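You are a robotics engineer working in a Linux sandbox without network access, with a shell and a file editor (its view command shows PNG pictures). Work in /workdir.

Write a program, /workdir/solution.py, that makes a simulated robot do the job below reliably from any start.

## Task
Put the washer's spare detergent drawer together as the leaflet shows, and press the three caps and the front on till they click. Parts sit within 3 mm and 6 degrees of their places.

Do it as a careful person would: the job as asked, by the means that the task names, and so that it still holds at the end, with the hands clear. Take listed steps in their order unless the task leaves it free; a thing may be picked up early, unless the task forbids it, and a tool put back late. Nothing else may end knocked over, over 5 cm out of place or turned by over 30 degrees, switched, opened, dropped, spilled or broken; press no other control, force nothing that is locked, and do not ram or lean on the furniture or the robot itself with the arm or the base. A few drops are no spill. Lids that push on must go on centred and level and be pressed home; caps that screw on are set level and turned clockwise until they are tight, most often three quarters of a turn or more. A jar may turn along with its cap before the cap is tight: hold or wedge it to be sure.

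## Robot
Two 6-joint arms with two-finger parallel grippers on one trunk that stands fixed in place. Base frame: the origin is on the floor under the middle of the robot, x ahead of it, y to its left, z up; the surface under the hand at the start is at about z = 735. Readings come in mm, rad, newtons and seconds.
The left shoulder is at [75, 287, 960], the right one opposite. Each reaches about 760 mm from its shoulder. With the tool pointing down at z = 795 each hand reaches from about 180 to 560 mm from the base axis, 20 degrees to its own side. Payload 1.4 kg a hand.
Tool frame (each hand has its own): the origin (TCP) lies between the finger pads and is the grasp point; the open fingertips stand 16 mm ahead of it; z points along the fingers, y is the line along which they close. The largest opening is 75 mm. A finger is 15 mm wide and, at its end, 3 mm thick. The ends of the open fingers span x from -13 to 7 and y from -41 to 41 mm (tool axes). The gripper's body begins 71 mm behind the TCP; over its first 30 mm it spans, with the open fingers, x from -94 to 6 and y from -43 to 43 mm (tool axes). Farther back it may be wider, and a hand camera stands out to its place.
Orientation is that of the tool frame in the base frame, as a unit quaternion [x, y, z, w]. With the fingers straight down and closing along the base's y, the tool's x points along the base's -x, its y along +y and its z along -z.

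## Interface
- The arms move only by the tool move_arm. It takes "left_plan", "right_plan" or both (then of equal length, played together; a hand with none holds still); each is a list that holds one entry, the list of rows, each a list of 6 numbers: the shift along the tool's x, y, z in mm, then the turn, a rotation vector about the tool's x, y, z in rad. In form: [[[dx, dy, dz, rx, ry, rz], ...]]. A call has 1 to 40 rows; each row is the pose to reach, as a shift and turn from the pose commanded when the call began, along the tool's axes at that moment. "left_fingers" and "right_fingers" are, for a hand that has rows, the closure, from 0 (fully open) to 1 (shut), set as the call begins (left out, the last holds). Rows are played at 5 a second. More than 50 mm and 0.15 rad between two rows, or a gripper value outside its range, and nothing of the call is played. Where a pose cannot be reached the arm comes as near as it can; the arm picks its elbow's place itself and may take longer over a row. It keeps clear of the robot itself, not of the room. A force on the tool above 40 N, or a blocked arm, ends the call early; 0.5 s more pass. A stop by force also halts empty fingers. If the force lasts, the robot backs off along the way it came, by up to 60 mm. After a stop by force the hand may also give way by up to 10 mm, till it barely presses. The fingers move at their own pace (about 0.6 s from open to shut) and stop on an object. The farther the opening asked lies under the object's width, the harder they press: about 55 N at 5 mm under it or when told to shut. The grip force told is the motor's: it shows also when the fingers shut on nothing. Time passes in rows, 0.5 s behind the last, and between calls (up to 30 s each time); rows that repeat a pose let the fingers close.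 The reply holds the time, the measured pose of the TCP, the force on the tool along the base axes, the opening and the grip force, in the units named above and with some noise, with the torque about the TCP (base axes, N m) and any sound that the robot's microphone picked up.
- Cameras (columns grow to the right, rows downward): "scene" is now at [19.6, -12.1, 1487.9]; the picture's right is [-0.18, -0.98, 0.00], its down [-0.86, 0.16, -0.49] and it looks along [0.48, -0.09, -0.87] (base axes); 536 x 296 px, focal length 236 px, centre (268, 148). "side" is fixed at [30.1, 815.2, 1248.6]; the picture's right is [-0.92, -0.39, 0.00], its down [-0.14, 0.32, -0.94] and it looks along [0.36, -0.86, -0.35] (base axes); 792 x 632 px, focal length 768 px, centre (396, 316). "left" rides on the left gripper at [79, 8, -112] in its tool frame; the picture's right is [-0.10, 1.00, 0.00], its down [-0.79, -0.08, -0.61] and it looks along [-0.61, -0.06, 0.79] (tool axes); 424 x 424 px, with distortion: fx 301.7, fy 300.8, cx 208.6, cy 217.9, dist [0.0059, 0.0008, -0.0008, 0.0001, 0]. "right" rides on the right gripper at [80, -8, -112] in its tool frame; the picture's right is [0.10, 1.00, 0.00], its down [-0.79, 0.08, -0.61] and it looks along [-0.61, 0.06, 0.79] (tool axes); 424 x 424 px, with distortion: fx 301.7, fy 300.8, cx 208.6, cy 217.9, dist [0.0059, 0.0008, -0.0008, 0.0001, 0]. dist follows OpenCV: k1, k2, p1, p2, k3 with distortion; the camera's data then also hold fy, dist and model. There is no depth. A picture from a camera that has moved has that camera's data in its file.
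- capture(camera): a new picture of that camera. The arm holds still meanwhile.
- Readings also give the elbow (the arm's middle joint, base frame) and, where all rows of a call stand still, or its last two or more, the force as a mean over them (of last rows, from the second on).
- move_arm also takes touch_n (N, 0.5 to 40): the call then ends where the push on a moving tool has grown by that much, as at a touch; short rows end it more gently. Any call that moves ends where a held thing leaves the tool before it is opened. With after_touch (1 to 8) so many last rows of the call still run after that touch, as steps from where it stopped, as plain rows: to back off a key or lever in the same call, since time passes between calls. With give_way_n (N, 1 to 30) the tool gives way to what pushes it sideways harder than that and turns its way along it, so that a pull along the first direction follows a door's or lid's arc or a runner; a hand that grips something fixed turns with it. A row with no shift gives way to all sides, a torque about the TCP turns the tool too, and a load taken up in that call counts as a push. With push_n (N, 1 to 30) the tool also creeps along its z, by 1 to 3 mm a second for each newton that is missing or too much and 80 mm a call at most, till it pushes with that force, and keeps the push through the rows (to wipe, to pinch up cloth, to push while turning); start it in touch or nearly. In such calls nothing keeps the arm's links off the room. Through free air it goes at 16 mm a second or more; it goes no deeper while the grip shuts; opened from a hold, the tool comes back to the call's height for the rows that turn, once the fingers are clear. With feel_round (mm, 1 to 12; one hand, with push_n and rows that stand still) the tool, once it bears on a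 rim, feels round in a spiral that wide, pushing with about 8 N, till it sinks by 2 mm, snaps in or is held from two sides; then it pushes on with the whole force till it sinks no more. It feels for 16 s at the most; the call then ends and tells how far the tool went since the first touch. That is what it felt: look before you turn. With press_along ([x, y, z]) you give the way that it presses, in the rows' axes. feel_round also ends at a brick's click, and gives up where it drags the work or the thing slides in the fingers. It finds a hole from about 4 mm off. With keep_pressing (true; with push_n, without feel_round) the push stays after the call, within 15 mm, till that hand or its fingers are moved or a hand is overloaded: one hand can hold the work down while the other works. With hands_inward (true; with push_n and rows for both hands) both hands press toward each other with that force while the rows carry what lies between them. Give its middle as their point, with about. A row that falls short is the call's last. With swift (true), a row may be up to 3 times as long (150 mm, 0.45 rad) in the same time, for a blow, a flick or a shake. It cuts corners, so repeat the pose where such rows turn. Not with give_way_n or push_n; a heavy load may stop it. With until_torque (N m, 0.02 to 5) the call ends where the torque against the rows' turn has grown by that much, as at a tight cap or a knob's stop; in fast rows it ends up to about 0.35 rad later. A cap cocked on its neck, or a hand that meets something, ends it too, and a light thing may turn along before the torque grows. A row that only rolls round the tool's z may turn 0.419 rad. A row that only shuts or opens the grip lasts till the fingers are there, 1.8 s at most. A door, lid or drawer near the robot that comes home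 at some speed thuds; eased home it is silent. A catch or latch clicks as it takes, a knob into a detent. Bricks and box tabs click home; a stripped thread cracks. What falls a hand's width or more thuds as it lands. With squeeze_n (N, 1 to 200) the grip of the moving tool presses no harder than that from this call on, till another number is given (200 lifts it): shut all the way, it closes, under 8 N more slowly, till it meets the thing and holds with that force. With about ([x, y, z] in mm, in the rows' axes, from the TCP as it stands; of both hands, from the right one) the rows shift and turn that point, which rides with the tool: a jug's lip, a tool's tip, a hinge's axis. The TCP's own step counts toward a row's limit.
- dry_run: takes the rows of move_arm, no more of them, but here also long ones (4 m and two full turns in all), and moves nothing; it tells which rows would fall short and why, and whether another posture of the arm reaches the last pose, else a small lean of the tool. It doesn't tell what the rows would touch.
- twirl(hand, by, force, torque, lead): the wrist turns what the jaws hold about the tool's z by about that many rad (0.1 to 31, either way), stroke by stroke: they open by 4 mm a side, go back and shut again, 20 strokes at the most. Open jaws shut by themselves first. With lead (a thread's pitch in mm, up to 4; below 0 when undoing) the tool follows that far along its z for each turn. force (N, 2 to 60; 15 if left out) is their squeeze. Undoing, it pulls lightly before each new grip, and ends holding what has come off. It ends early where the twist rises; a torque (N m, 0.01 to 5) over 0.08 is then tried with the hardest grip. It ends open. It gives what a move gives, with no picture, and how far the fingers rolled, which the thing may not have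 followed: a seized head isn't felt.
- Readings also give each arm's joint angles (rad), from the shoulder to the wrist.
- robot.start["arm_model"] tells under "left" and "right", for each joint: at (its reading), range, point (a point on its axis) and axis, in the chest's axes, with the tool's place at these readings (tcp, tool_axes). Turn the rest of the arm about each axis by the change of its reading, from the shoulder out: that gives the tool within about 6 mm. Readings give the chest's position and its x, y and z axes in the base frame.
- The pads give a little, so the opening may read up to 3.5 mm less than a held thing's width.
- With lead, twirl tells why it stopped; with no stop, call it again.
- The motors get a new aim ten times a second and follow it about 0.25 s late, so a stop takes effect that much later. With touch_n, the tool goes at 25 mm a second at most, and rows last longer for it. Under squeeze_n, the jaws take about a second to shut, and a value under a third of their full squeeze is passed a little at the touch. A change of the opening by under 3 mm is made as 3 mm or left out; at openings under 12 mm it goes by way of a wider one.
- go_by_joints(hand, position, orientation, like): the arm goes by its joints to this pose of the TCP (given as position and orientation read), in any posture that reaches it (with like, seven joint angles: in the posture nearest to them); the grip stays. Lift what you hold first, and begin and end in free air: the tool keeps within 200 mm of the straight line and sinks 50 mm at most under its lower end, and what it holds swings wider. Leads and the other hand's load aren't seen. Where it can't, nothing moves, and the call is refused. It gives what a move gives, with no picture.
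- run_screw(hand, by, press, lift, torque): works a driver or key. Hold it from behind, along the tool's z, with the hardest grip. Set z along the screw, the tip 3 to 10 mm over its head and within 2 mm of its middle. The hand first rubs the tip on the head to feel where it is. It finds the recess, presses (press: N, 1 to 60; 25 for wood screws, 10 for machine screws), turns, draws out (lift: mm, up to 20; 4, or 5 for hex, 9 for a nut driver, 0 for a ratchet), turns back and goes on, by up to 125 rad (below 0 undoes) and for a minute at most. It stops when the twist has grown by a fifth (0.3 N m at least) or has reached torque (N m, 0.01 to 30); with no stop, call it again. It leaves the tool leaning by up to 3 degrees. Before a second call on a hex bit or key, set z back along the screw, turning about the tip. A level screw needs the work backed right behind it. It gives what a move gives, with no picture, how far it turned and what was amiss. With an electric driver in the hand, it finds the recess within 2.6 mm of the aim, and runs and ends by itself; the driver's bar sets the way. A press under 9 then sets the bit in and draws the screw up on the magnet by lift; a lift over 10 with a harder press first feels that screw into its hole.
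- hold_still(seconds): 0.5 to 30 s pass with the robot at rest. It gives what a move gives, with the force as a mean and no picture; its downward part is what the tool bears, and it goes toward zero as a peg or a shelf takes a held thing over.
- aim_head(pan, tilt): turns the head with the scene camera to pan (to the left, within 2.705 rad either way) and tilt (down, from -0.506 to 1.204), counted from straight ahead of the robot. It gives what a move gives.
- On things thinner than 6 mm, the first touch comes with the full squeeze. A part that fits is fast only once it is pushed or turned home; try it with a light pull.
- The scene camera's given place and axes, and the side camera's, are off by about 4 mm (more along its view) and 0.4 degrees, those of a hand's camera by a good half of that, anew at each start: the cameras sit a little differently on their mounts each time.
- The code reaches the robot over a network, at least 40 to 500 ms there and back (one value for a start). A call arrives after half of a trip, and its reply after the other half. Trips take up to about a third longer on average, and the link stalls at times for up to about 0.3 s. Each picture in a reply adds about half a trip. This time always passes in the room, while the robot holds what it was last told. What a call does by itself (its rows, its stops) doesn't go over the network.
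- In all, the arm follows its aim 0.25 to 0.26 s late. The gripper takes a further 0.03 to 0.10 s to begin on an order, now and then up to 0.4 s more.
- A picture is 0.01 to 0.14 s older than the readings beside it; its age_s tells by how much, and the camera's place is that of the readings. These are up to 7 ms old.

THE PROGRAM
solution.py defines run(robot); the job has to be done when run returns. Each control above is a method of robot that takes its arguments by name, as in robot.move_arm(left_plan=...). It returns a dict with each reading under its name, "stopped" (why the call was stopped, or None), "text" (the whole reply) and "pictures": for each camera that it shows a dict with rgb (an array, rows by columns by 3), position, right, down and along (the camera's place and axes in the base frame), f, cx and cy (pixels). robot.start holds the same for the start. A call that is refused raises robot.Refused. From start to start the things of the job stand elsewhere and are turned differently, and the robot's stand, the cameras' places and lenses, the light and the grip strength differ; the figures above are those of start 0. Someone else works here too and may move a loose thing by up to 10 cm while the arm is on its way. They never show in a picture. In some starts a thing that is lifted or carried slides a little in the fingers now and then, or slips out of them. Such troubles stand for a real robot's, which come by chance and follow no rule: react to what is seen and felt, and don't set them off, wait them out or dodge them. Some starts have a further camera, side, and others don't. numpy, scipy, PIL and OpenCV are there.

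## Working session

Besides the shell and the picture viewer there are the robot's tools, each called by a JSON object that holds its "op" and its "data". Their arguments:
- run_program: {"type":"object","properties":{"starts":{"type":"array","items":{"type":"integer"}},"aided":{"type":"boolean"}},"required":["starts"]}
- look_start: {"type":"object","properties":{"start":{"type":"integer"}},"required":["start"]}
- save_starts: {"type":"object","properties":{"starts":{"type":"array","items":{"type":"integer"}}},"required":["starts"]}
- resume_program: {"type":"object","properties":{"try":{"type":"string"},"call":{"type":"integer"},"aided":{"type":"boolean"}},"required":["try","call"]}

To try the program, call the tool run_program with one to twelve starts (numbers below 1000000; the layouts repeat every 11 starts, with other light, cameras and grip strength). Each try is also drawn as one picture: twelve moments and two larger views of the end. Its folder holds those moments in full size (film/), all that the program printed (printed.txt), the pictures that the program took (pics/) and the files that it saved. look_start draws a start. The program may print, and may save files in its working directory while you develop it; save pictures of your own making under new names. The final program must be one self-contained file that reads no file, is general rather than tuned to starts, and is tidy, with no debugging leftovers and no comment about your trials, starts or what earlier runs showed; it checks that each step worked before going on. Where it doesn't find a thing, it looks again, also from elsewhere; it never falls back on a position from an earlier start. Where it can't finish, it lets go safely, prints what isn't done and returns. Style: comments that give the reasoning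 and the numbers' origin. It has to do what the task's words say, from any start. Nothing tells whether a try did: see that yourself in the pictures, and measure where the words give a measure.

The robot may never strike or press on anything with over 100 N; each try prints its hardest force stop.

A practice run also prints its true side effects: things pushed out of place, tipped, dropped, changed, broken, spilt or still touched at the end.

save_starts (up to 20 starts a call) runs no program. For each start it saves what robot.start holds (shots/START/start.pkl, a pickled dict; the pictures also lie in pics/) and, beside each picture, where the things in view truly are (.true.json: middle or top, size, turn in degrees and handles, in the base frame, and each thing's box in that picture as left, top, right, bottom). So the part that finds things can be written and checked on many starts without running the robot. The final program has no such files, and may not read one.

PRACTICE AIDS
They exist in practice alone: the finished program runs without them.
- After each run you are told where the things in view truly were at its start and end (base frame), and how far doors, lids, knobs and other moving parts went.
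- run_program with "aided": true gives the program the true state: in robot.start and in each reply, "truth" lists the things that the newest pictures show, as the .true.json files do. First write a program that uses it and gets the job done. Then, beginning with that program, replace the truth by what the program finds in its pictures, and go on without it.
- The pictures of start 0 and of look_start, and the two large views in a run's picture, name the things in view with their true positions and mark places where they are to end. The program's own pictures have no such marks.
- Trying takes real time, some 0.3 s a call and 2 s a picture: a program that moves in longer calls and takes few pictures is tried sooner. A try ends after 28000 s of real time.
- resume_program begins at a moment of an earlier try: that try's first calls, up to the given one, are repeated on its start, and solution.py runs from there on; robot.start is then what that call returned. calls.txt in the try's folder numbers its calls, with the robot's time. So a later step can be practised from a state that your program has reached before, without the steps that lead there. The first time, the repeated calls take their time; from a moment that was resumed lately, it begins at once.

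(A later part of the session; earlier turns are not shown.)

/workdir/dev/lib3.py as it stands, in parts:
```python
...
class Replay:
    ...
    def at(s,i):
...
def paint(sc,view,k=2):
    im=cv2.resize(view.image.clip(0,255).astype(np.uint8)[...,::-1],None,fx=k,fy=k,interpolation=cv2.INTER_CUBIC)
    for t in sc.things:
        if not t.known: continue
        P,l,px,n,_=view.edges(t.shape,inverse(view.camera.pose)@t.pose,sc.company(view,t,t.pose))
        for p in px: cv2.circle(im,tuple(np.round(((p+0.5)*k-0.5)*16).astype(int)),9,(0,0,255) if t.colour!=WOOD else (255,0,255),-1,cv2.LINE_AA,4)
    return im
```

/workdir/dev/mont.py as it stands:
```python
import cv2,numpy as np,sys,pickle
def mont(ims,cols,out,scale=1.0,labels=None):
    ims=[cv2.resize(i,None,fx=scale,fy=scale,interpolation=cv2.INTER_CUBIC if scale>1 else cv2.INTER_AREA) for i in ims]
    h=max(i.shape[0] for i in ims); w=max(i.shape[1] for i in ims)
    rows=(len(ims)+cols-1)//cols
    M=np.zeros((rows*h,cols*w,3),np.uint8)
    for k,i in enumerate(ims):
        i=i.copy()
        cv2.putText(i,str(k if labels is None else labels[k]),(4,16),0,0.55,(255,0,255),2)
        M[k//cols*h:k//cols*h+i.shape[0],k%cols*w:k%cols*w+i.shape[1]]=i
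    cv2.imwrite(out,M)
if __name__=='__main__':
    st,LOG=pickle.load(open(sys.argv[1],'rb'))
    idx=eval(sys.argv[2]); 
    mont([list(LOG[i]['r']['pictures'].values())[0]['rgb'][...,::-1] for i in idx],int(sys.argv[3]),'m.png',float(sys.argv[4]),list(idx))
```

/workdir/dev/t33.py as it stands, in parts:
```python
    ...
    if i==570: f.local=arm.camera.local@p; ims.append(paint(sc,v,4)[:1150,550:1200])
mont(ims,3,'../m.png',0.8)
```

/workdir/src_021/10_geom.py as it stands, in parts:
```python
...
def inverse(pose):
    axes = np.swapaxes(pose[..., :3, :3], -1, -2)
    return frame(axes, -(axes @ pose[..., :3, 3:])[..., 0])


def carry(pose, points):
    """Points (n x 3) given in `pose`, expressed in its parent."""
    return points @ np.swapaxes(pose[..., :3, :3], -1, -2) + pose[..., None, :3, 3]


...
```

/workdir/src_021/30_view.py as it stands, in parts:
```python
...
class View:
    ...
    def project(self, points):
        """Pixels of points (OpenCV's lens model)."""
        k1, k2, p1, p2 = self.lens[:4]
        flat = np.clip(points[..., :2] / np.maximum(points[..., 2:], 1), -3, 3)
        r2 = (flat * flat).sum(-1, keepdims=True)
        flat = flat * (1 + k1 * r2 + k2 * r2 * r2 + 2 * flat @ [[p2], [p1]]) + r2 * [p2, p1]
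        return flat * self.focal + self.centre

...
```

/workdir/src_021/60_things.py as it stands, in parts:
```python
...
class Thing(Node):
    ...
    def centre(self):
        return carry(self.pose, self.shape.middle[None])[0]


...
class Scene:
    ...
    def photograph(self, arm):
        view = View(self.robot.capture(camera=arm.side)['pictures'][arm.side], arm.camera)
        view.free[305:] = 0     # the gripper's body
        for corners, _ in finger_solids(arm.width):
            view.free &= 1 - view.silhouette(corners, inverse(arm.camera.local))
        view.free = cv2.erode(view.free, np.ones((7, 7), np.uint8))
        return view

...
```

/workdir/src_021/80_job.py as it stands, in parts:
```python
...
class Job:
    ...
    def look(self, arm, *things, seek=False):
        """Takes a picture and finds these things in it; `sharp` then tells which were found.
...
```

View /workdir/m.png

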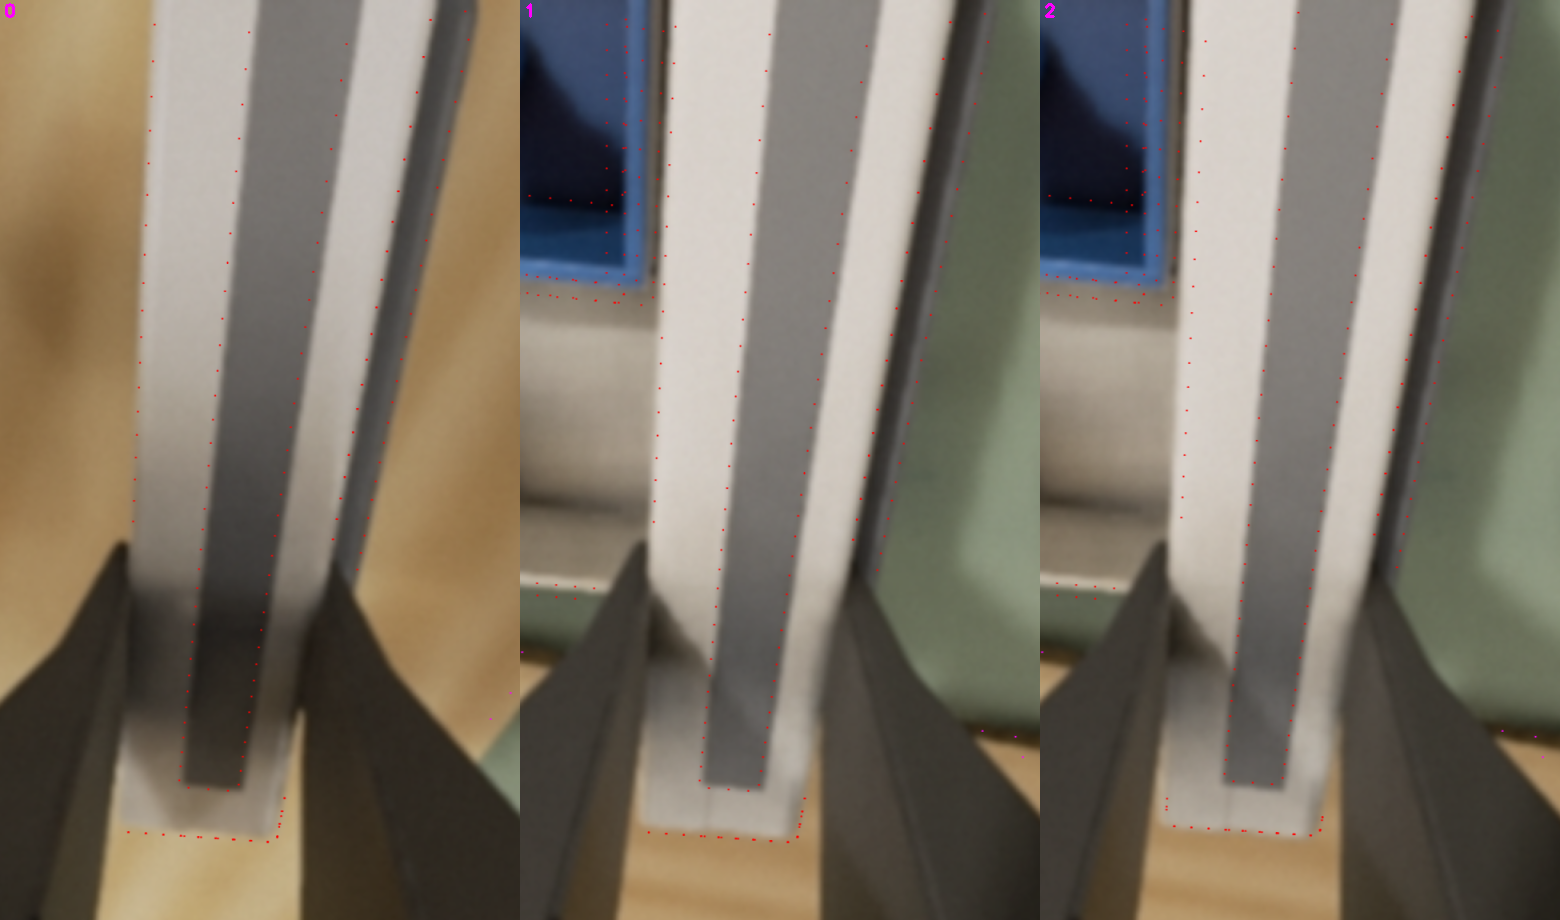

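```bash
cd /workdir && f(){ awk -v p="PART $2" 'index($0,p){f=1} f' runs/021_start$1/log.txt | grep -E "hop|gripped|follow $2|miss|dipped|hooked|went|TROUBLE|rests" | sed 's/ \+/ /g; s/follow [a-z]* cap/f/' | awk '{n=$1; $1="";$2=""; printf "%s%s", ($3~/hop|miss|TROUBLE/?"\n" n:""), $0}' | head -$3 | cut -c1-260; echo; }; f 31 "yellow cap" 24; f 34 "yellow cap" 12; f 41 "green cap" 14
```

```text
  f 0.79 jump 7.3 3.6
271  hop yellow cap right 9.5 23.6 42.0 lean 16 last True [347. -36. 756.]  f 0.74 jump 3.4 1.0  f 0.65 jump 1.7 0.6  gripped 22.7 23.6 [-2.2 -1.3 2. 0.4 -0. 0.3]  f 0.44 jump 2.9 5.9  f 0.70 jump 7.5 1.6  f 0.79 jump 9.0 0.2
286  miss [ 0.97 0.51 -0.25] [4. 4. 0.]  dipped [ 0.4 2.5 -2.2 0.1 0.2 -0.2]  hooked [-1.9 0.8 -0.8 0.5 -0.1 -0. ]  went [-0.8 1.9 19.6 0.7 -0.2 -0. ]  went [ 1.3 6.2 19.8 1.6 -0.5 -0.2]  f 0.77 jump 4.3 0.1  f 0.68 jump 3.7 0.1
296  miss [ 1.61 -1. -0.45] [0. 5. 0.]  f 0.80 jump 3.5 0.1
298  miss [-0.51 -0.14 -1. ] [0. 5. 0.]  dipped [-1.3 2.1 -1.8 -0.2 0.3 0.1]  hooked [ 0.6 2.2 -2.6 1.3 -0.2 -0.1]  went [ 1. 2.8 18. 1.2 -0.2 -0.1]  went [ 1.5 4.7 18. 1.1 -0.5 -0.1]  f 0.76 jump 5.0 0.2  f 0.75 jump 7.1 0.2
308  miss [ 1.82 -0.75 -1.75] [5. 0. 0.]  f 0.75 jump 4.7 0.0
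310  miss [-0.97 -0.54 0.67] [5. 0. 0.]  dipped [ 2. -1. -2.5 -0. 0. 0.1]  hooked [ 1.4 0.5 -2.5 0.2 -0.5 0. ]  went [ 2.1 0.3 17.5 0.5 -0.7 0.2]  went [ 3.1 3.5 17.8 1.1 -1.2 0.2]  f 0.79 jump 4.2 0.3  f 0.87 jump 4.6 2.4  f 0.79 jump 5.0 2.4
321  miss [ 3.02 -5.08 -1.04] [4. 4. 0.]  f 0.79 jump 0.7 0.7
323  miss [-1.51 -0.17 -0.15] [4. 4. 0.]  f 0.79 jump 5.7 0.7
325  miss [-0.6 -0.23 -0.62] [4. 4. 0.]  dipped [ 2.7 1.2 -3.4 0.6 -0.5 -0.2]  hooked [-1.6 -2.9 -4.9 -0.4 0. -0. ]  went [ 0.2 -0.3 15.4 0.3 -0.2 0.1]  went [-0.6 4.9 15.7 1.5 -0.5 0.1]  f 0.78 jump 0.8 0.1  f 0.72 jump 5.4 0.5
336  miss [ 2.36 -1.01 -0.38] [0. 5. 0.]  f 0.74 jump 0.6 0.4
338  miss [-0.37 0.56 -0.29] [0. 5. 0.]  dipped [-0.6 1.3 -2. -0.2 0.4 0. ]  hooked [ 3. -2.3 -5.7 0. -0.3 -0.2]  went [ 2.8 -1. 15.4 0. -0.5 -0.2]  went [ 2.1 4.7 14.9 1.3 -0.9 0.1]  f 0.80 jump 0.6 0.2  f 0.74 jump 4.2 0.1
348  miss [ 0.94 -1.67 0.12] [5. 0. 0.]  f 0.77 jump 3.6 0.1  f 0.82 jump 3.5 0.1
351  miss [ 1.38 0.11 -1.03] [5. 0. 0.]  dipped [ 2.2 1.2 -2.4 0.2 0.1 0. ]  hooked [-2.8 0.8 -6.5 0.1 0.4 -0.2]  went [-0.6 2.7 13.9 1. -0.2 0.3]  went [ 1.4 5. 14. 1.6 -0.9 0. ]
357  TROUBLE the yellow cap won't go in  f 0.77 jump 0.6 0.3  f 0.90 jump 1.0 2.1  f 0.85 jump 0.8 0.1  f 0.88 jump 2.7 0.1
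369  miss [ 0.66 -0.91 -0.81] [4. 4. 0.]  dipped [ 3.8 1.8 -2.3 -0.2 -0.3 0. ]  hooked [-0.9 -2.3 -7.9 -0.7 0.2 -0. ]  went [ 0.7 -0.2 12.6 0.2 -0.1 0. ]  went [ 8.2 -0.1 -5.8 -0.2 -1.2 -0.5]  f 0.96 jump 1.1 0.1  f 0.89 jump 1.2 0.3  f 0.89 jump 2.6 0.6
384  miss [ 2.27 -1.77 0. ] [0. 5. 0.]  f 0.90 jump 2.0 0.2
386  miss [-0.5 -1.04 0.12] [0. 5. 0.]  dipped [ 0.3 2.9 -2.9 0. -0.1 -0. ]  hooked [ 4.2 -4.2 -8.1 -0.6 -0.6 0. ]  went [ 4.8 -1.8 11.8 -0.3 -1. -0.1]  went [ 9.1 -1.4 -6.3 -0.7 -1.5 -0.6]  f 0.97 jump 1.0 0.0  f 0.87 jump 1.6 0.1  f 0.96 jump 1.5 0.1
400  miss [ 1.84 -1.55 0.06] [5. 0. 0.]  f 0.95 jump 1.1 0.2
402  miss [-0.13 -0.45 -0.39] [5. 0. 0.]  dipped [ 2.8 0.3 -2.7 -0.1 -0. -0. ]  hooked [-0.1 -0.7 -8.1 -0.3 -0. -0.3]  went [ 0.6 1.3 12.5 0.7 -0.3 -0. ]  went [ 1.4 4.7 12.7 1.4 -0.7 0.1]  f 0.92 jump 1.7 0.2  f 0.88 jump 1.0 1.4
413  miss [ 3.4 -2.01 -1.03] [4. 4. 0.]  f 0.84 jump 1.7 1.0
416  miss [1.67 0.86 0.48] [4. 4. 0.]  f 0.93 jump 1.9 0.6
418  miss [-0.62 0.35 0.32] [4. 4. 0.]  dipped [ 1.3 0.8 -1.9 -0.5 0.3 0. ]  hooked [-1.8 -2. -7.3 -0.5 0.6 -0. ]  went [ 0.9 -1.3 11.9 0.1 -0. 0.2]  went [ 2.9 5.3 11.1 1.4 -0.9 -0. ]  f 0.89 jump 2.6 0.4  f 0.91 jump 1.6 0.6
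428  miss [ 1.73 -2.33 -0.73] [0. 5. 0.]  f 0.91 jump 1.3 0.8

  f 0.66 jump 5.8 2.3
315  hop yellow cap right 9.5 23.6 42.0 lean 15 last True [266. -11. 757.]  f 0.67 jump 4.2 0.6  f 0.68 jump 2.2 0.4  gripped 22.8 23.6 [-1.8 0.4 0.2 -0.2 0. -0.4]  f 0.43 jump 1.3 1.9  f 0.49 jump 3.9 3.2  f 0.56 jump 2.7 0.2  f 0.49 jump 7.0 0.9
329  miss [ 1.92 -1.68 0.8 ] [-5. 0. 0.]  f 0.52 jump 3.1 0.7  f 0.67 jump 12.5 10.8
332  miss [-2.89 9.37 -1.85] [-5. 0. 0.]  f 0.64 jump 15.5 0.5
334  miss [ 0.28 1.01 -1.55] [-5. 0. 0.]  dipped [-0.1 0. 0.6 -0.1 0.1 0.2]  hooked [-1.3 -0.9 3. -0.2 0.6 0.2]  went [-2. -0.6 23.6 -0.2 0.7 0.2]  went [-8.9 2.4 1.4 0.7 1.9 -0.1]  f 0.77 jump 6.1 1.0  f 0.70 jump 3.4 0.2  f 0.70 jump 7.9 0.8
351  miss [ 1.55 -2.18 -1.58] [-4. -4. 0.]  f 0.57 jump 11.2 0.1
353  miss [ 0.09 0.32 -0.41] [-4. -4. 0.]  dipped [-2.3 -1.7 -2.8 -0.1 0.1 -0. ]  hooked [-3.8 0.2 -1.6 -0.1 0.9 0.1]  went [-9.1 3.1 -2.7 0.7 1.9 -0. ]  f 0.78 jump 4.0 1.1  f 0.88 jump 3.8 1.9  f 0.72 jump 1.2 0.2  f 0.88 jump 3.0 0.2
367  miss [ 1.93 -1.28 0.38] [ 0. -5. 0.]  f 0.88 jump 2.5 0.1
369  miss [-0.19 0.37 -1.27] [ 0. -5. 0.]  dipped [ 0.1 -2.3 -2.1 -0. -0.1 0.3]  hooked [-3.2 5.3 -9.8 0.8 0.3 0.1]  went [-6.7 4. -3.4 0.8 1.5 0. ]  f 0.89 jump 1.8 0.1  f 0.74 jump 1.2 0.1  f 0.52 jump 2.9 0.3
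382  miss [ 2.32 -1.18 -0.03] [-5. 0. 0.]  f 0.53 jump 3.0 0.1
384  miss [ 0.27 -1.03 -0.74] [-5. 0. 0.]  dipped [-2.9 -0.6 -1.4 -0. -0.2 -0.1]  hooked [ 4.4 0.1 -5.5 0.3 -0.6 0.2]  went [-1.8 -2.6 15.1 -0.9 0.8 0.7]  went [-3.6 -3.7 14.7 -0.6 0.7 0.3]  f 0.91 jump 8.3 0.7  f 0.52 jump 2.3 0.4
395  miss [ 1.17 -1.2 -0.53] [-4. -4. 0.]  f 0.54 jump 3.6 0.2

  f 0.79 jump 1.9 0.9
415  hop green cap right 42.9 23.6 42.0 lean 5 last False [ 378. -410. 744.]  f 0.75 jump 3.4 1.2  f 0.66 jump 3.9 1.4  gripped 22.7 23.6 [-3.1 2.5 1.4 -0.8 -0.2 -0.1]  f 0.66 jump 0.9 1.5  f 0.73 jump 0.2 0.5  f 0.70 jump 0.1 0.3  f 0.73 jump 2.5 0.8
434  hop green cap right 25.9 23.6 42.0 lean 35 last False [500. 60. 744.]  f 0.79 jump 1.7 1.1  f 0.85 jump 3.0 0.5  gripped 22.7 23.6 [-0.9 -0.8 -0.9 0.1 -0. 0. ]  f 0.73 jump 2.6 0.6  f 0.84 jump 5.6 5.9  f 0.81 jump 4.8 0.5  f 0.81 jump 4.2 1.3  f 0.87 jum
452  hop green cap left 1.7 23.6 42.0 lean 0 last True [254. -71. 756.]  f 0.72 jump 4.7 0.6  f 0.68 jump 1.7 0.6  gripped 22.7 23.6 [ 1.3 -4.6 5.3 0.8 -0.2 -0.3]  f 0.29 jump 2.3 2.5  f 0.44 jump 3.6 9.7  f 0.56 jump 2.9 0.3  f 0.58 jump 1.9 0.2
467  miss [ 0.88 0.87 -0.6 ] [5. 0. 0.]  dipped [ 4.5 -1.3 -0.8 -0.3 0.2 0.3]  hooked [ 6.5 -2.4 -7.8 0. -1.2 0.5]  went [ 9.3 1.4 -5.2 0.6 -1.7 0.3]  f 0.46 jump 2.0 0.3  f 0.56 jump 1.3 1.0  f 0.58 jump 0.2 0.2
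480  miss [-2.23 -1.13 0.2 ] [4. 4. 0.]  f 0.56 jump 0.7 0.1
482  miss [ 0.35 -0.48 0.86] [4. 4. 0.]  dipped [ 1.1 1. 0.3 -0. 0.3 0.1]  hooked [ 0.9 1.1 1.6 0.1 -0.4 -0.1]  went [ 1.3 1.4 22.2 0.1 -0.5 -0.1]  went [ 1.7 1.8 22.6 0.3 0. -0. ]  f 0.57 jump 1.6 0.1  f 0.57 jump 0.9 0.2
493  miss [ 1.12 -0.64 1.1 ] [ 4. -4. 0.]  dipped [ 0.3 -3.4 -0.3 -0.5 0.5 0.1]  hooked [-0.8 -2.4 0.9 -0.5 0.4 0.3]  went [ 0.4 -2.7 21.7 -0.4 0.4 0.2]  went [ 0.4 -0.3 21.7 -0. 0.1 -0.2]  f 0.60 jump 0.6 0.4  f 0.60 jump 1.1 0.1
503  miss [-0.12 0.53 1.09] [5. 0. 0.]  dipped [ 1.7 -0.5 -0.3 -0.2 0.1 0.1]  hooked [ 1.1 -0.4 0.9 0.1 -0.2 0.1]  went [ 1.3 -0.2 21.7 0.1 -0.2 0.1]  went [ 2.4 0.9 21.2 0.2 -0.3 -0.1]  f 0.57 jump 1.0 0.3  f 0.56 jump 2.0 0.2
514  miss [-2.58 -0.56 -0.55] [4. 4. 0.]  f 0.58 jump 1.1 0.2
517  miss [1.69 0.5 0.08] [4. 4. 0.]  f 0.55 jump 0.4 0.2
519  miss [ 0.04 0.09 -0.03] [4. 4. 0.]  dipped [ 1.7 0.9 0.8 0.2 -0.1 0.1]  hooked [ 1.4 1.5 1.3 0.4 -0.9 -0.1]  went [ 2.5 1.5 22.5 0.2 -0.5 -0. ]  went [ 2.6 2.1 22.1 0.4 -0.2 0.1]  f 0.58 jump 1.4 0.3  f 0.55 jump 1.7 0.0
530  miss [ 0.35 -0.12 0.38] [ 4. -4. 0.]  dipped [ 1.7 -1.6 -0.3 -0.1 -0.1 -0.1]  hooked [ 0.8 -0.3 0.2 -0. 0.1 0.3]  went [ 0.8 -0.9 21.8 -0.2 0.1 0.3]  went [ 1.7 -0.4 21.3 0.1 -0.2 -0.1]
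536  TROUBLE the green cap won't go in  f 0.54 jump 0.7 1.1  f 0.55 jump 1.1 0.1  f 0.56 jump 2.1 0.9
```

```bash
cd /workdir/dev && export OMP_NUM_THREADS=1 && cat > zm.py <<'EOF'
# zm.py RUN:START i,j,k [cols]: zoom on the last-named thing after the look
from lib3 import *
ims=[]
for spec in sys.argv[1].split():
    run,st,idx=spec.split(':'); rp=Replay(run+':'+st)
    for i in map(int,idx.split(',')):
        i=min(rp.snaps,key=lambda k:abs(k-i)); arm,things=rp.at(i); sc=rp.scene; rp.job.look(arm,*things,seek=rp.seek); v=sc.photograph(arm); t=things[-1]
        k=4; im=paint(sc,v,k); c=(v.project(carry(inverse(arm.camera.pose),t.centre[None]))[0]*k).astype(int)+300; im=np.pad(im,((300,300),(300,300),(0,0)))
        ims.append(im[c[1]-260:c[1]+220,c[0]-200:c[0]+200].copy()); cv2.putText(ims[-1],'%s:%d'%(st,i),(2,50),0,0.9,(255,0,255),2)
mont(ims,int(sys.argv[2]) if len(sys.argv)>2 else 4,'../m.png',float(sys.argv[3]) if len(sys.argv)>3 else 0.85)
EOF
python3 zm.py "21:31:275,281,283,286 21:34:325,329,332,334 21:41:456,461,463,467" 4 0.85
```

```text
(no output)
```

View /workdir/m.png

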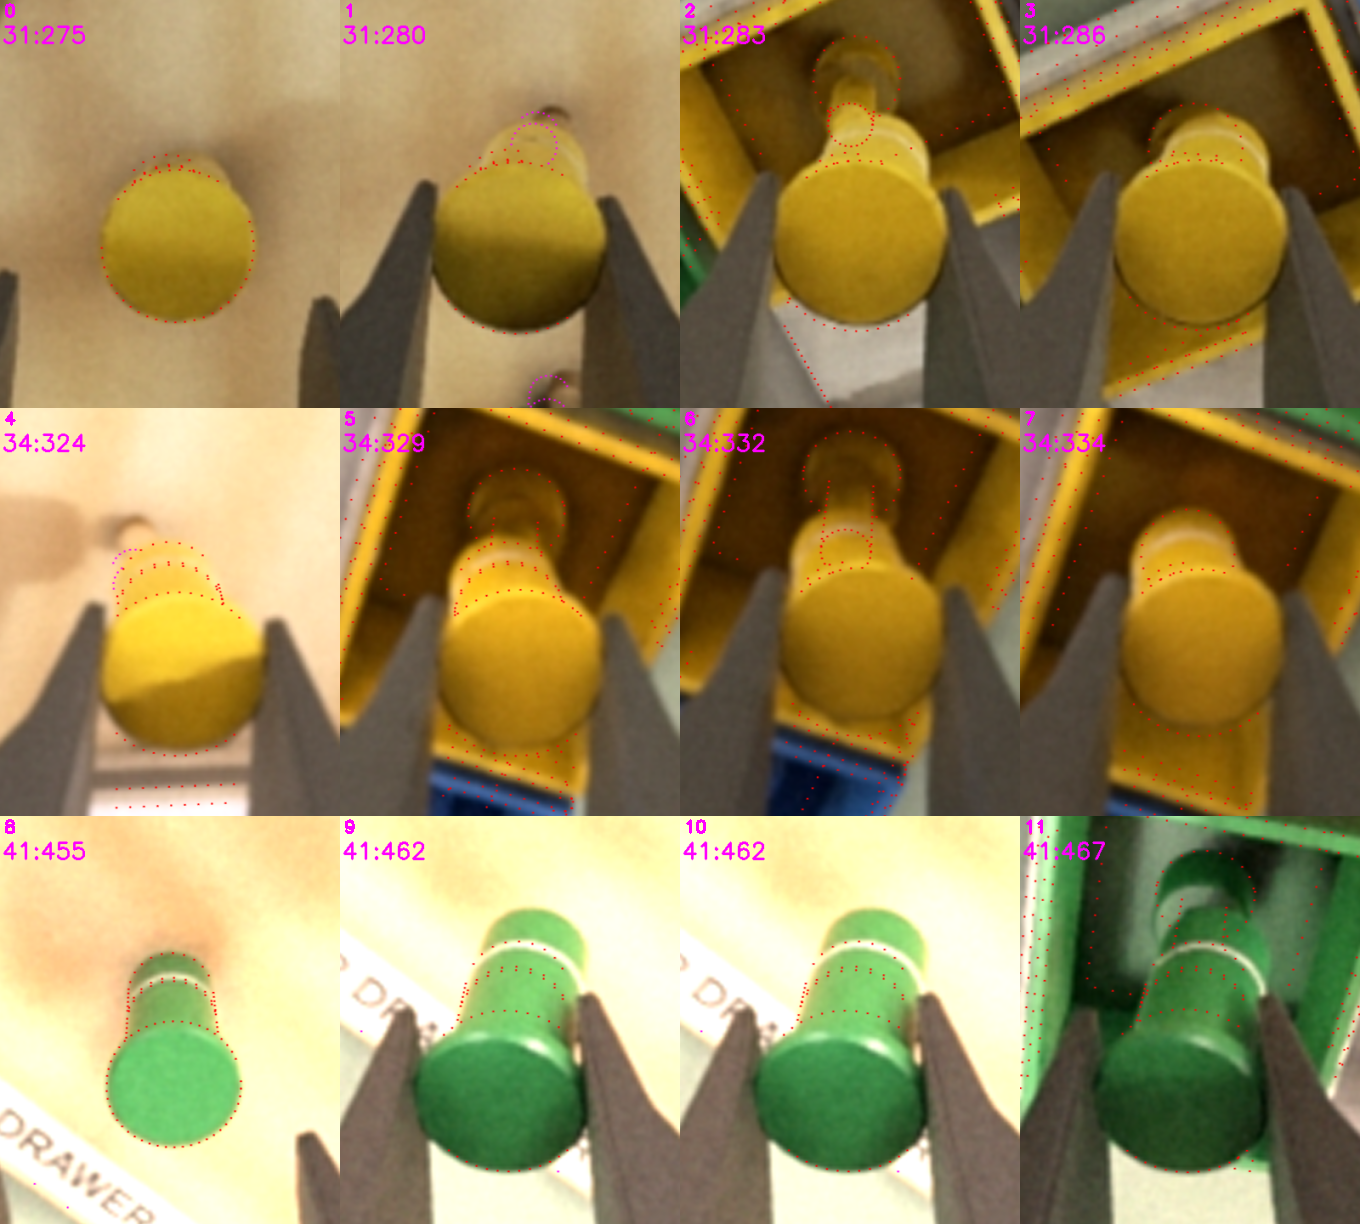

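```bash
cd /workdir && python3 dev/rec.py 21:37 678-692 | cut -c1-200; grep -h "left the tool" runs/02[01]_*/log.txt | grep TEXT | cut -c1-60; for s in 32 38; do grep -B7 -A12 "TEXT.*left the tool" runs/021_start$s/log.txt | grep -v -E "follow (green|yellow|blue) insert" | cut -c1-120; echo; done
```

```text
678 capt l 
679 move l t1743.3 rows 8 [291.5, 117.5, 788.1] F[0.5, -1.0, 0.1] w54.0 g0 
680 move l t1745.1 rows 7 [292.4, 118.2, 789.5] F[1.0, -0.5, 1.2] w26.4 g34 stopped in row 3 (left hand): the held thing left the tool; the commanded pose is now the measured one
681 go_b l t1746.1 rows 0 [292.2, 118.1, 789.6] F[0.0, -0.4, 0.1] w26.4 g34 
682 move l t1751.5 rows 23 [81.3, 561.7, 993.2] F[0.6, 1.5, -0.1] w26.4 g34 
683 aim_ r t1752.8 rows 0 [83.7, -561.2, 992.8] F[0.8, 0.6, -0.2] w38.4 g0 
684 capt r 
685 move r t1767.1 rows 26 [358.6, -15.9, 900.9] F[-1.1, -1.2, -0.6] w75.0 g0 
686 capt r 
687 move r t1790.9 rows 7 [357.7, -18.6, 899.7] F[1.9, 0.6, 0.9] w75.0 g0 
688 capt r 
689 move r t1817.5 rows 20 [357.8, -18.9, 901.0] F[-0.9, -2.1, -1.3] w75.0 g0 
690 capt r 
691 move r t1845.6 rows 29 [82.2, -561.6, 991.9] F[0.6, -0.9, 0.2] w75.0 g0 
692 move l t1854.2 rows 39 [364.9, -12.8, 890.0] F[-1.9, 0.9, 0.3] w75.0 g0 
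116  334       TEXT stopped in row 7 (left hand): the held t
445 1022       TEXT stopped in row 5 (right hand): the held 
680 1745       TEXT stopped in row 3 (left hand): the held t
515 1236       TEXT stopped in row 31 (left hand): the held 
437 1004       follow green cap 0.87 jump 0.9 0.5
439 1009    approach [ 0.8 -1.4 -3.   0.3  0.2  0.1]
440 1012    gripped 22.6 23.6 [ 0.7 -1.6 -3.3  0.5  0.2  0.1]
442 1015       follow green cap 0.72 jump 7.8 2.5
442 1015       ASTRAY
442 1015       follow green cap 0.80 jump 3.3 5.1
444 1020       follow green cap 0.92 jump 7.2 1.1
445 1022       TEXT stopped in row 5 (right hand): the held thing left the tool; the commanded pose is now the measured 
446 1023 TROUBLE the right arm halted: stopped in row 5 (right hand): the held thing left the tool; the commanded pose i
450 1032       hunt green cap 0.8 True
450 1032       follow green cap 0.82 jump 0.1 0.1
453 1040       follow shell 0.63 jump 2.1 0.1
453 1040       follow front 0.80 jump 3.6 0.0
453 1040       follow green cap 0.77 jump 29.5 0.1
453 1040 PART green cap
453 1040   hop green cap right 22.9 23.6 42.0 lean 40 last False [ 360. -420.  735.]
455 1052       follow green cap 0.85 jump 2.7 1.0
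457 1055       follow green cap 0.77 jump 1.5 0.3
458 1057    approach [ 0.1  1.  -0.1 -0.1 -0.  -0.3]
459 1060    gripped 22.6 23.6 [ 0.1  1.  -0.1 -0.1 -0.  -0.3]

507 1213       follow front 0.65 jump 3.6 1.2
507 1213       twins [0.68 0.47 0.25 0.39]
509 1216       follow front 0.66 jump 2.4 0.4
509 1216       twins [0.68 0.44 0.28 0.4 ]
511 1222    approach [ 3.3 -0.6 -0.1  0.1  0.4  0.3]
512 1225    gripped 26.7 26.6 [ 3.3 -0.6 -0.1  0.1  0.4  0.3]
514 1228       follow front 0.66 jump 1.4 0.7
515 1236       TEXT stopped in row 31 (left hand): the held thing left the tool; the commanded pose is now the measured 
516 1237 TROUBLE the left arm halted: stopped in row 31 (left hand): the held thing left the tool; the commanded pose is
520 1246       hunt front 0.79 True
520 1246       follow front 0.80 jump 1.8 1.3
520 1246       twins [0.8  0.61 0.48 0.57]
523 1255       follow shell 0.62 jump 1.1 0.0
523 1255       follow front 0.76 jump 4.8 0.5
523 1255 PART front
523 1255   hop front left 1.7 26.6 54.0 lean 1 last True [293. 134. 738.]
525 1261       follow front 0.67 jump 2.0 0.7
525 1261       twins [0.69 0.56 0.46 0.49]
527 1264       follow front 0.67 jump 1.2 0.2
527 1264       twins [0.67 0.54 0.44 0.46]
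```

```bash
cd /workdir && awk '/PART first div/{f=1} /PART (green|yellow|blue)/{exit} f' runs/021_start35/log.txt | grep -v -E "lower|settle|approach|follow (green|yellow|blue|front)|   press" | cut -c1-130 | sed -n 1,90p
```

```text
 68  202 PART first divider
 70  211       follow first divider 0.57 jump 1.9 0.5
 70  211   hop first divider right 8.8 2.7 22.0 lean 15 last True [338. -55. 738.]
 72  215       follow first divider 0.45 jump 2.6 0.3
 74  219       follow first divider 0.51 jump 0.7 0.3
 74  219       ASTRAY
 74  219       follow first divider 0.57 jump 1.0 2.0
 77  228    gripped 2.4 2.7 [ 2.1 -0.   1.3  0.2  0.2 -0.1]
 79  231       follow first divider 0.70 jump 0.5 0.9
 81  235       follow shell 0.71 jump 2.5 0.3
 81  235       follow first divider 0.73 jump 0.1 0.1
 84  244       follow shell 0.66 jump 2.5 0.3
 84  244       follow first divider 0.65 jump 0.2 0.1
 84  244    miss [ 2.22 -1.5   0.76] [ 0. 28.  0.]
 86  248       follow shell 0.67 jump 0.8 0.1
 86  248       follow first divider 0.63 jump 0.1 0.1
 86  248    miss [-0.09  0.12  0.25] [ 0. 28.  0.]
 87  252    dipped [ 0.2 -1.5 -3.3 -0.1  0.   0.1]
 88  258    hooked [ 1.3  1.7 -3.9 -0.6  0.1  0.2]
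 89  260    went [ 0.7  0.7 27.8 -0.2 -0.3  0.4]
 90  269    wiggled [ 2.  -1.8 -3.1  1.  -0.4  0.2]
 91  272    went [ 2.1 -1.7 27.9  0.1 -0.4 -0.1]
 94  277       follow shell 0.73 jump 1.7 0.2
 94  277       follow first divider 0.66 jump 0.0 0.1
 97  285       follow shell 0.64 jump 3.4 0.3
 97  285       follow first divider 0.71 jump 0.2 0.0
 97  285    miss [ 2.35 -2.97 -0.22] [ -0. -28.  -0.]
100  293       follow shell 0.72 jump 1.4 0.2
100  293       follow first divider 0.70 jump 0.0 0.1
100  293    miss [-2.77  0.41 -1.  ] [ -0. -28.  -0.]
103  301       follow shell 0.71 jump 0.6 0.1
103  301       follow first divider 0.68 jump 0.0 0.0
103  301    miss [1.76 0.9  0.56] [ -0. -28.  -0.]
104  304    dipped [ 2.   0.1 -1.7 -0.3 -0.4  0.1]
105  310    hooked [ 0.7 -3.  -3.3  0.1 -0.4 -0.1]
106  312    went [ 1.4 -2.6 28.4 -0.4 -0.1  0.1]
107  321    wiggled [-0.5 -1.6 -8.4  1.2  0.3  0.2]
111  331    went [-0.9  0.5  0.1  0.1 -0.1 -0.1]
114  337       follow shell 0.71 jump 6.5 0.6
114  337       follow first divider 0.32 jump 6.3 1.8
116  341       follow shell 0.74 jump 1.0 0.3
116  341       hunt first divider 0.2 False
116  341       rummage first divider [0.23 0.24 0.23 0.23 0.24 0.23 0.23 0.16 0.16 0.13 0.07 0.06 0.06 0.04 0.04 0.03 0.04 0.04]
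118  354       follow shell 0.75 jump 2.6 0.4
118  354       hunt first divider 0.2 False
118  354       rummage first divider [0.22 0.27 0.22 0.21 0.19 0.23 0.23 0.22 0.22 0.13 0.1  0.13 0.13 0.25 0.25 0.24 0.22 0.19]
121  377       follow shell 0.75 jump 4.4 0.4
121  377       hunt first divider 0.2 False
121  377       rummage first divider [0.18 0.17 0.17 0.16 0.16 0.15 0.16 0.1  0.1  0.1  0.1  0.08 0.07 0.18 0.09 0.05 0.03 0.04]
124  394       follow shell 0.66 jump 7.5 0.0
124  394       hunt first divider 0.29 True
124  394       follow first divider 0.42 jump 30.4 1.0
126  403       follow shell 0.75 jump 2.0 0.2
126  403       hunt first divider 0.2 False
126  403       rummage first divider [0.15 0.14 0.13 0.14 0.13 0.15 0.16 0.12 0.13 0.12 0.12 0.08 0.08 0.11 0.17 0.15 0.05]
128  415       hunt first divider 0.2 False
128  415       rummage first divider [0.14 0.15 0.14 0.15 0.15 0.14 0.14 0.09 0.09 0.08 0.08 0.07 0.07 0.   0.01 0.   0.01]
131  433       follow shell 0.71 jump 3.1 0.4
131  433       hunt first divider 0.2 False
131  433       rummage first divider [0.31 0.28 0.26 0.27 0.29 0.33 0.33 0.15 0.15 0.13 0.13 0.13 0.14]
131  433       follow first divider 0.65 jump 7.5 4.1
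131  433    rests [ 7.77  0.72 -2.28  0.93 -3.17  4.65] False
133  444       follow shell 0.75 jump 2.9 0.4
133  444       hunt first divider 0.2 False
133  444       rummage first divider [0.26 0.18 0.21 0.2  0.15 0.19 0.23 0.14 0.13 0.09 0.09 0.16 0.16 0.07 0.07 0.06 0.06 0.06]
136  468       follow shell 0.77 jump 1.1 0.4
136  468       hunt first divider 0.2 False
136  468       rummage first divider [0.26 0.26 0.25 0.22 0.26 0.24 0.24 0.1  0.11 0.11 0.09 0.08 0.09 0.26 0.25 0.23 0.23 0.16]
139  492       follow shell 0.70 jump 2.4 0.2
139  492       hunt first divider 0.2 False
139  492       rummage first divider [0.27 0.28 0.27 0.33 0.27 0.24 0.25 0.15 0.14 0.12 0.12 0.09 0.09 0.26 0.33 0.07 0.07 0.06]
139  492       follow first divider 0.57 jump 1.6 0.4
139  492 TROUBLE the first divider isn't home
142  510       follow shell 0.65 jump 3.2 0.1
142  510       follow first divider 0.54 jump 0.1 0.0
142  510 PART first divider
142  510   hop first divider left 1.7 2.7 22.0 lean 1 last True [336. -60. 738.]
144  519       follow first divider 0.60 jump 5.2 1.3
146  523       follow first divider 0.37 jump 2.4 0.4
146  523       ASTRAY
146  523       follow first divider 0.54 jump 2.2 3.0
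149  532    gripped 2.4 2.7 [ 0.8 -1.8  0.8  0.1  0.1  0.2]
151  535       follow first divider 0.56 jump 2.3 0.2
153  538       follow shell 0.67 jump 4.1 1.0
153  538       follow first divider 0.60 jump 0.2 0.1
156  546       follow shell 0.72 jump 2.1 0.2
156  546       follow first divider 0.60 jump 0.3 0.2
156  546    miss [-2.74  1.08 -3.84] [ 0. 28.  0.]
159  554       follow shell 0.73 jump 0.7 0.1
159  554       follow first divider 0.59 jump 0.2 0.1
```

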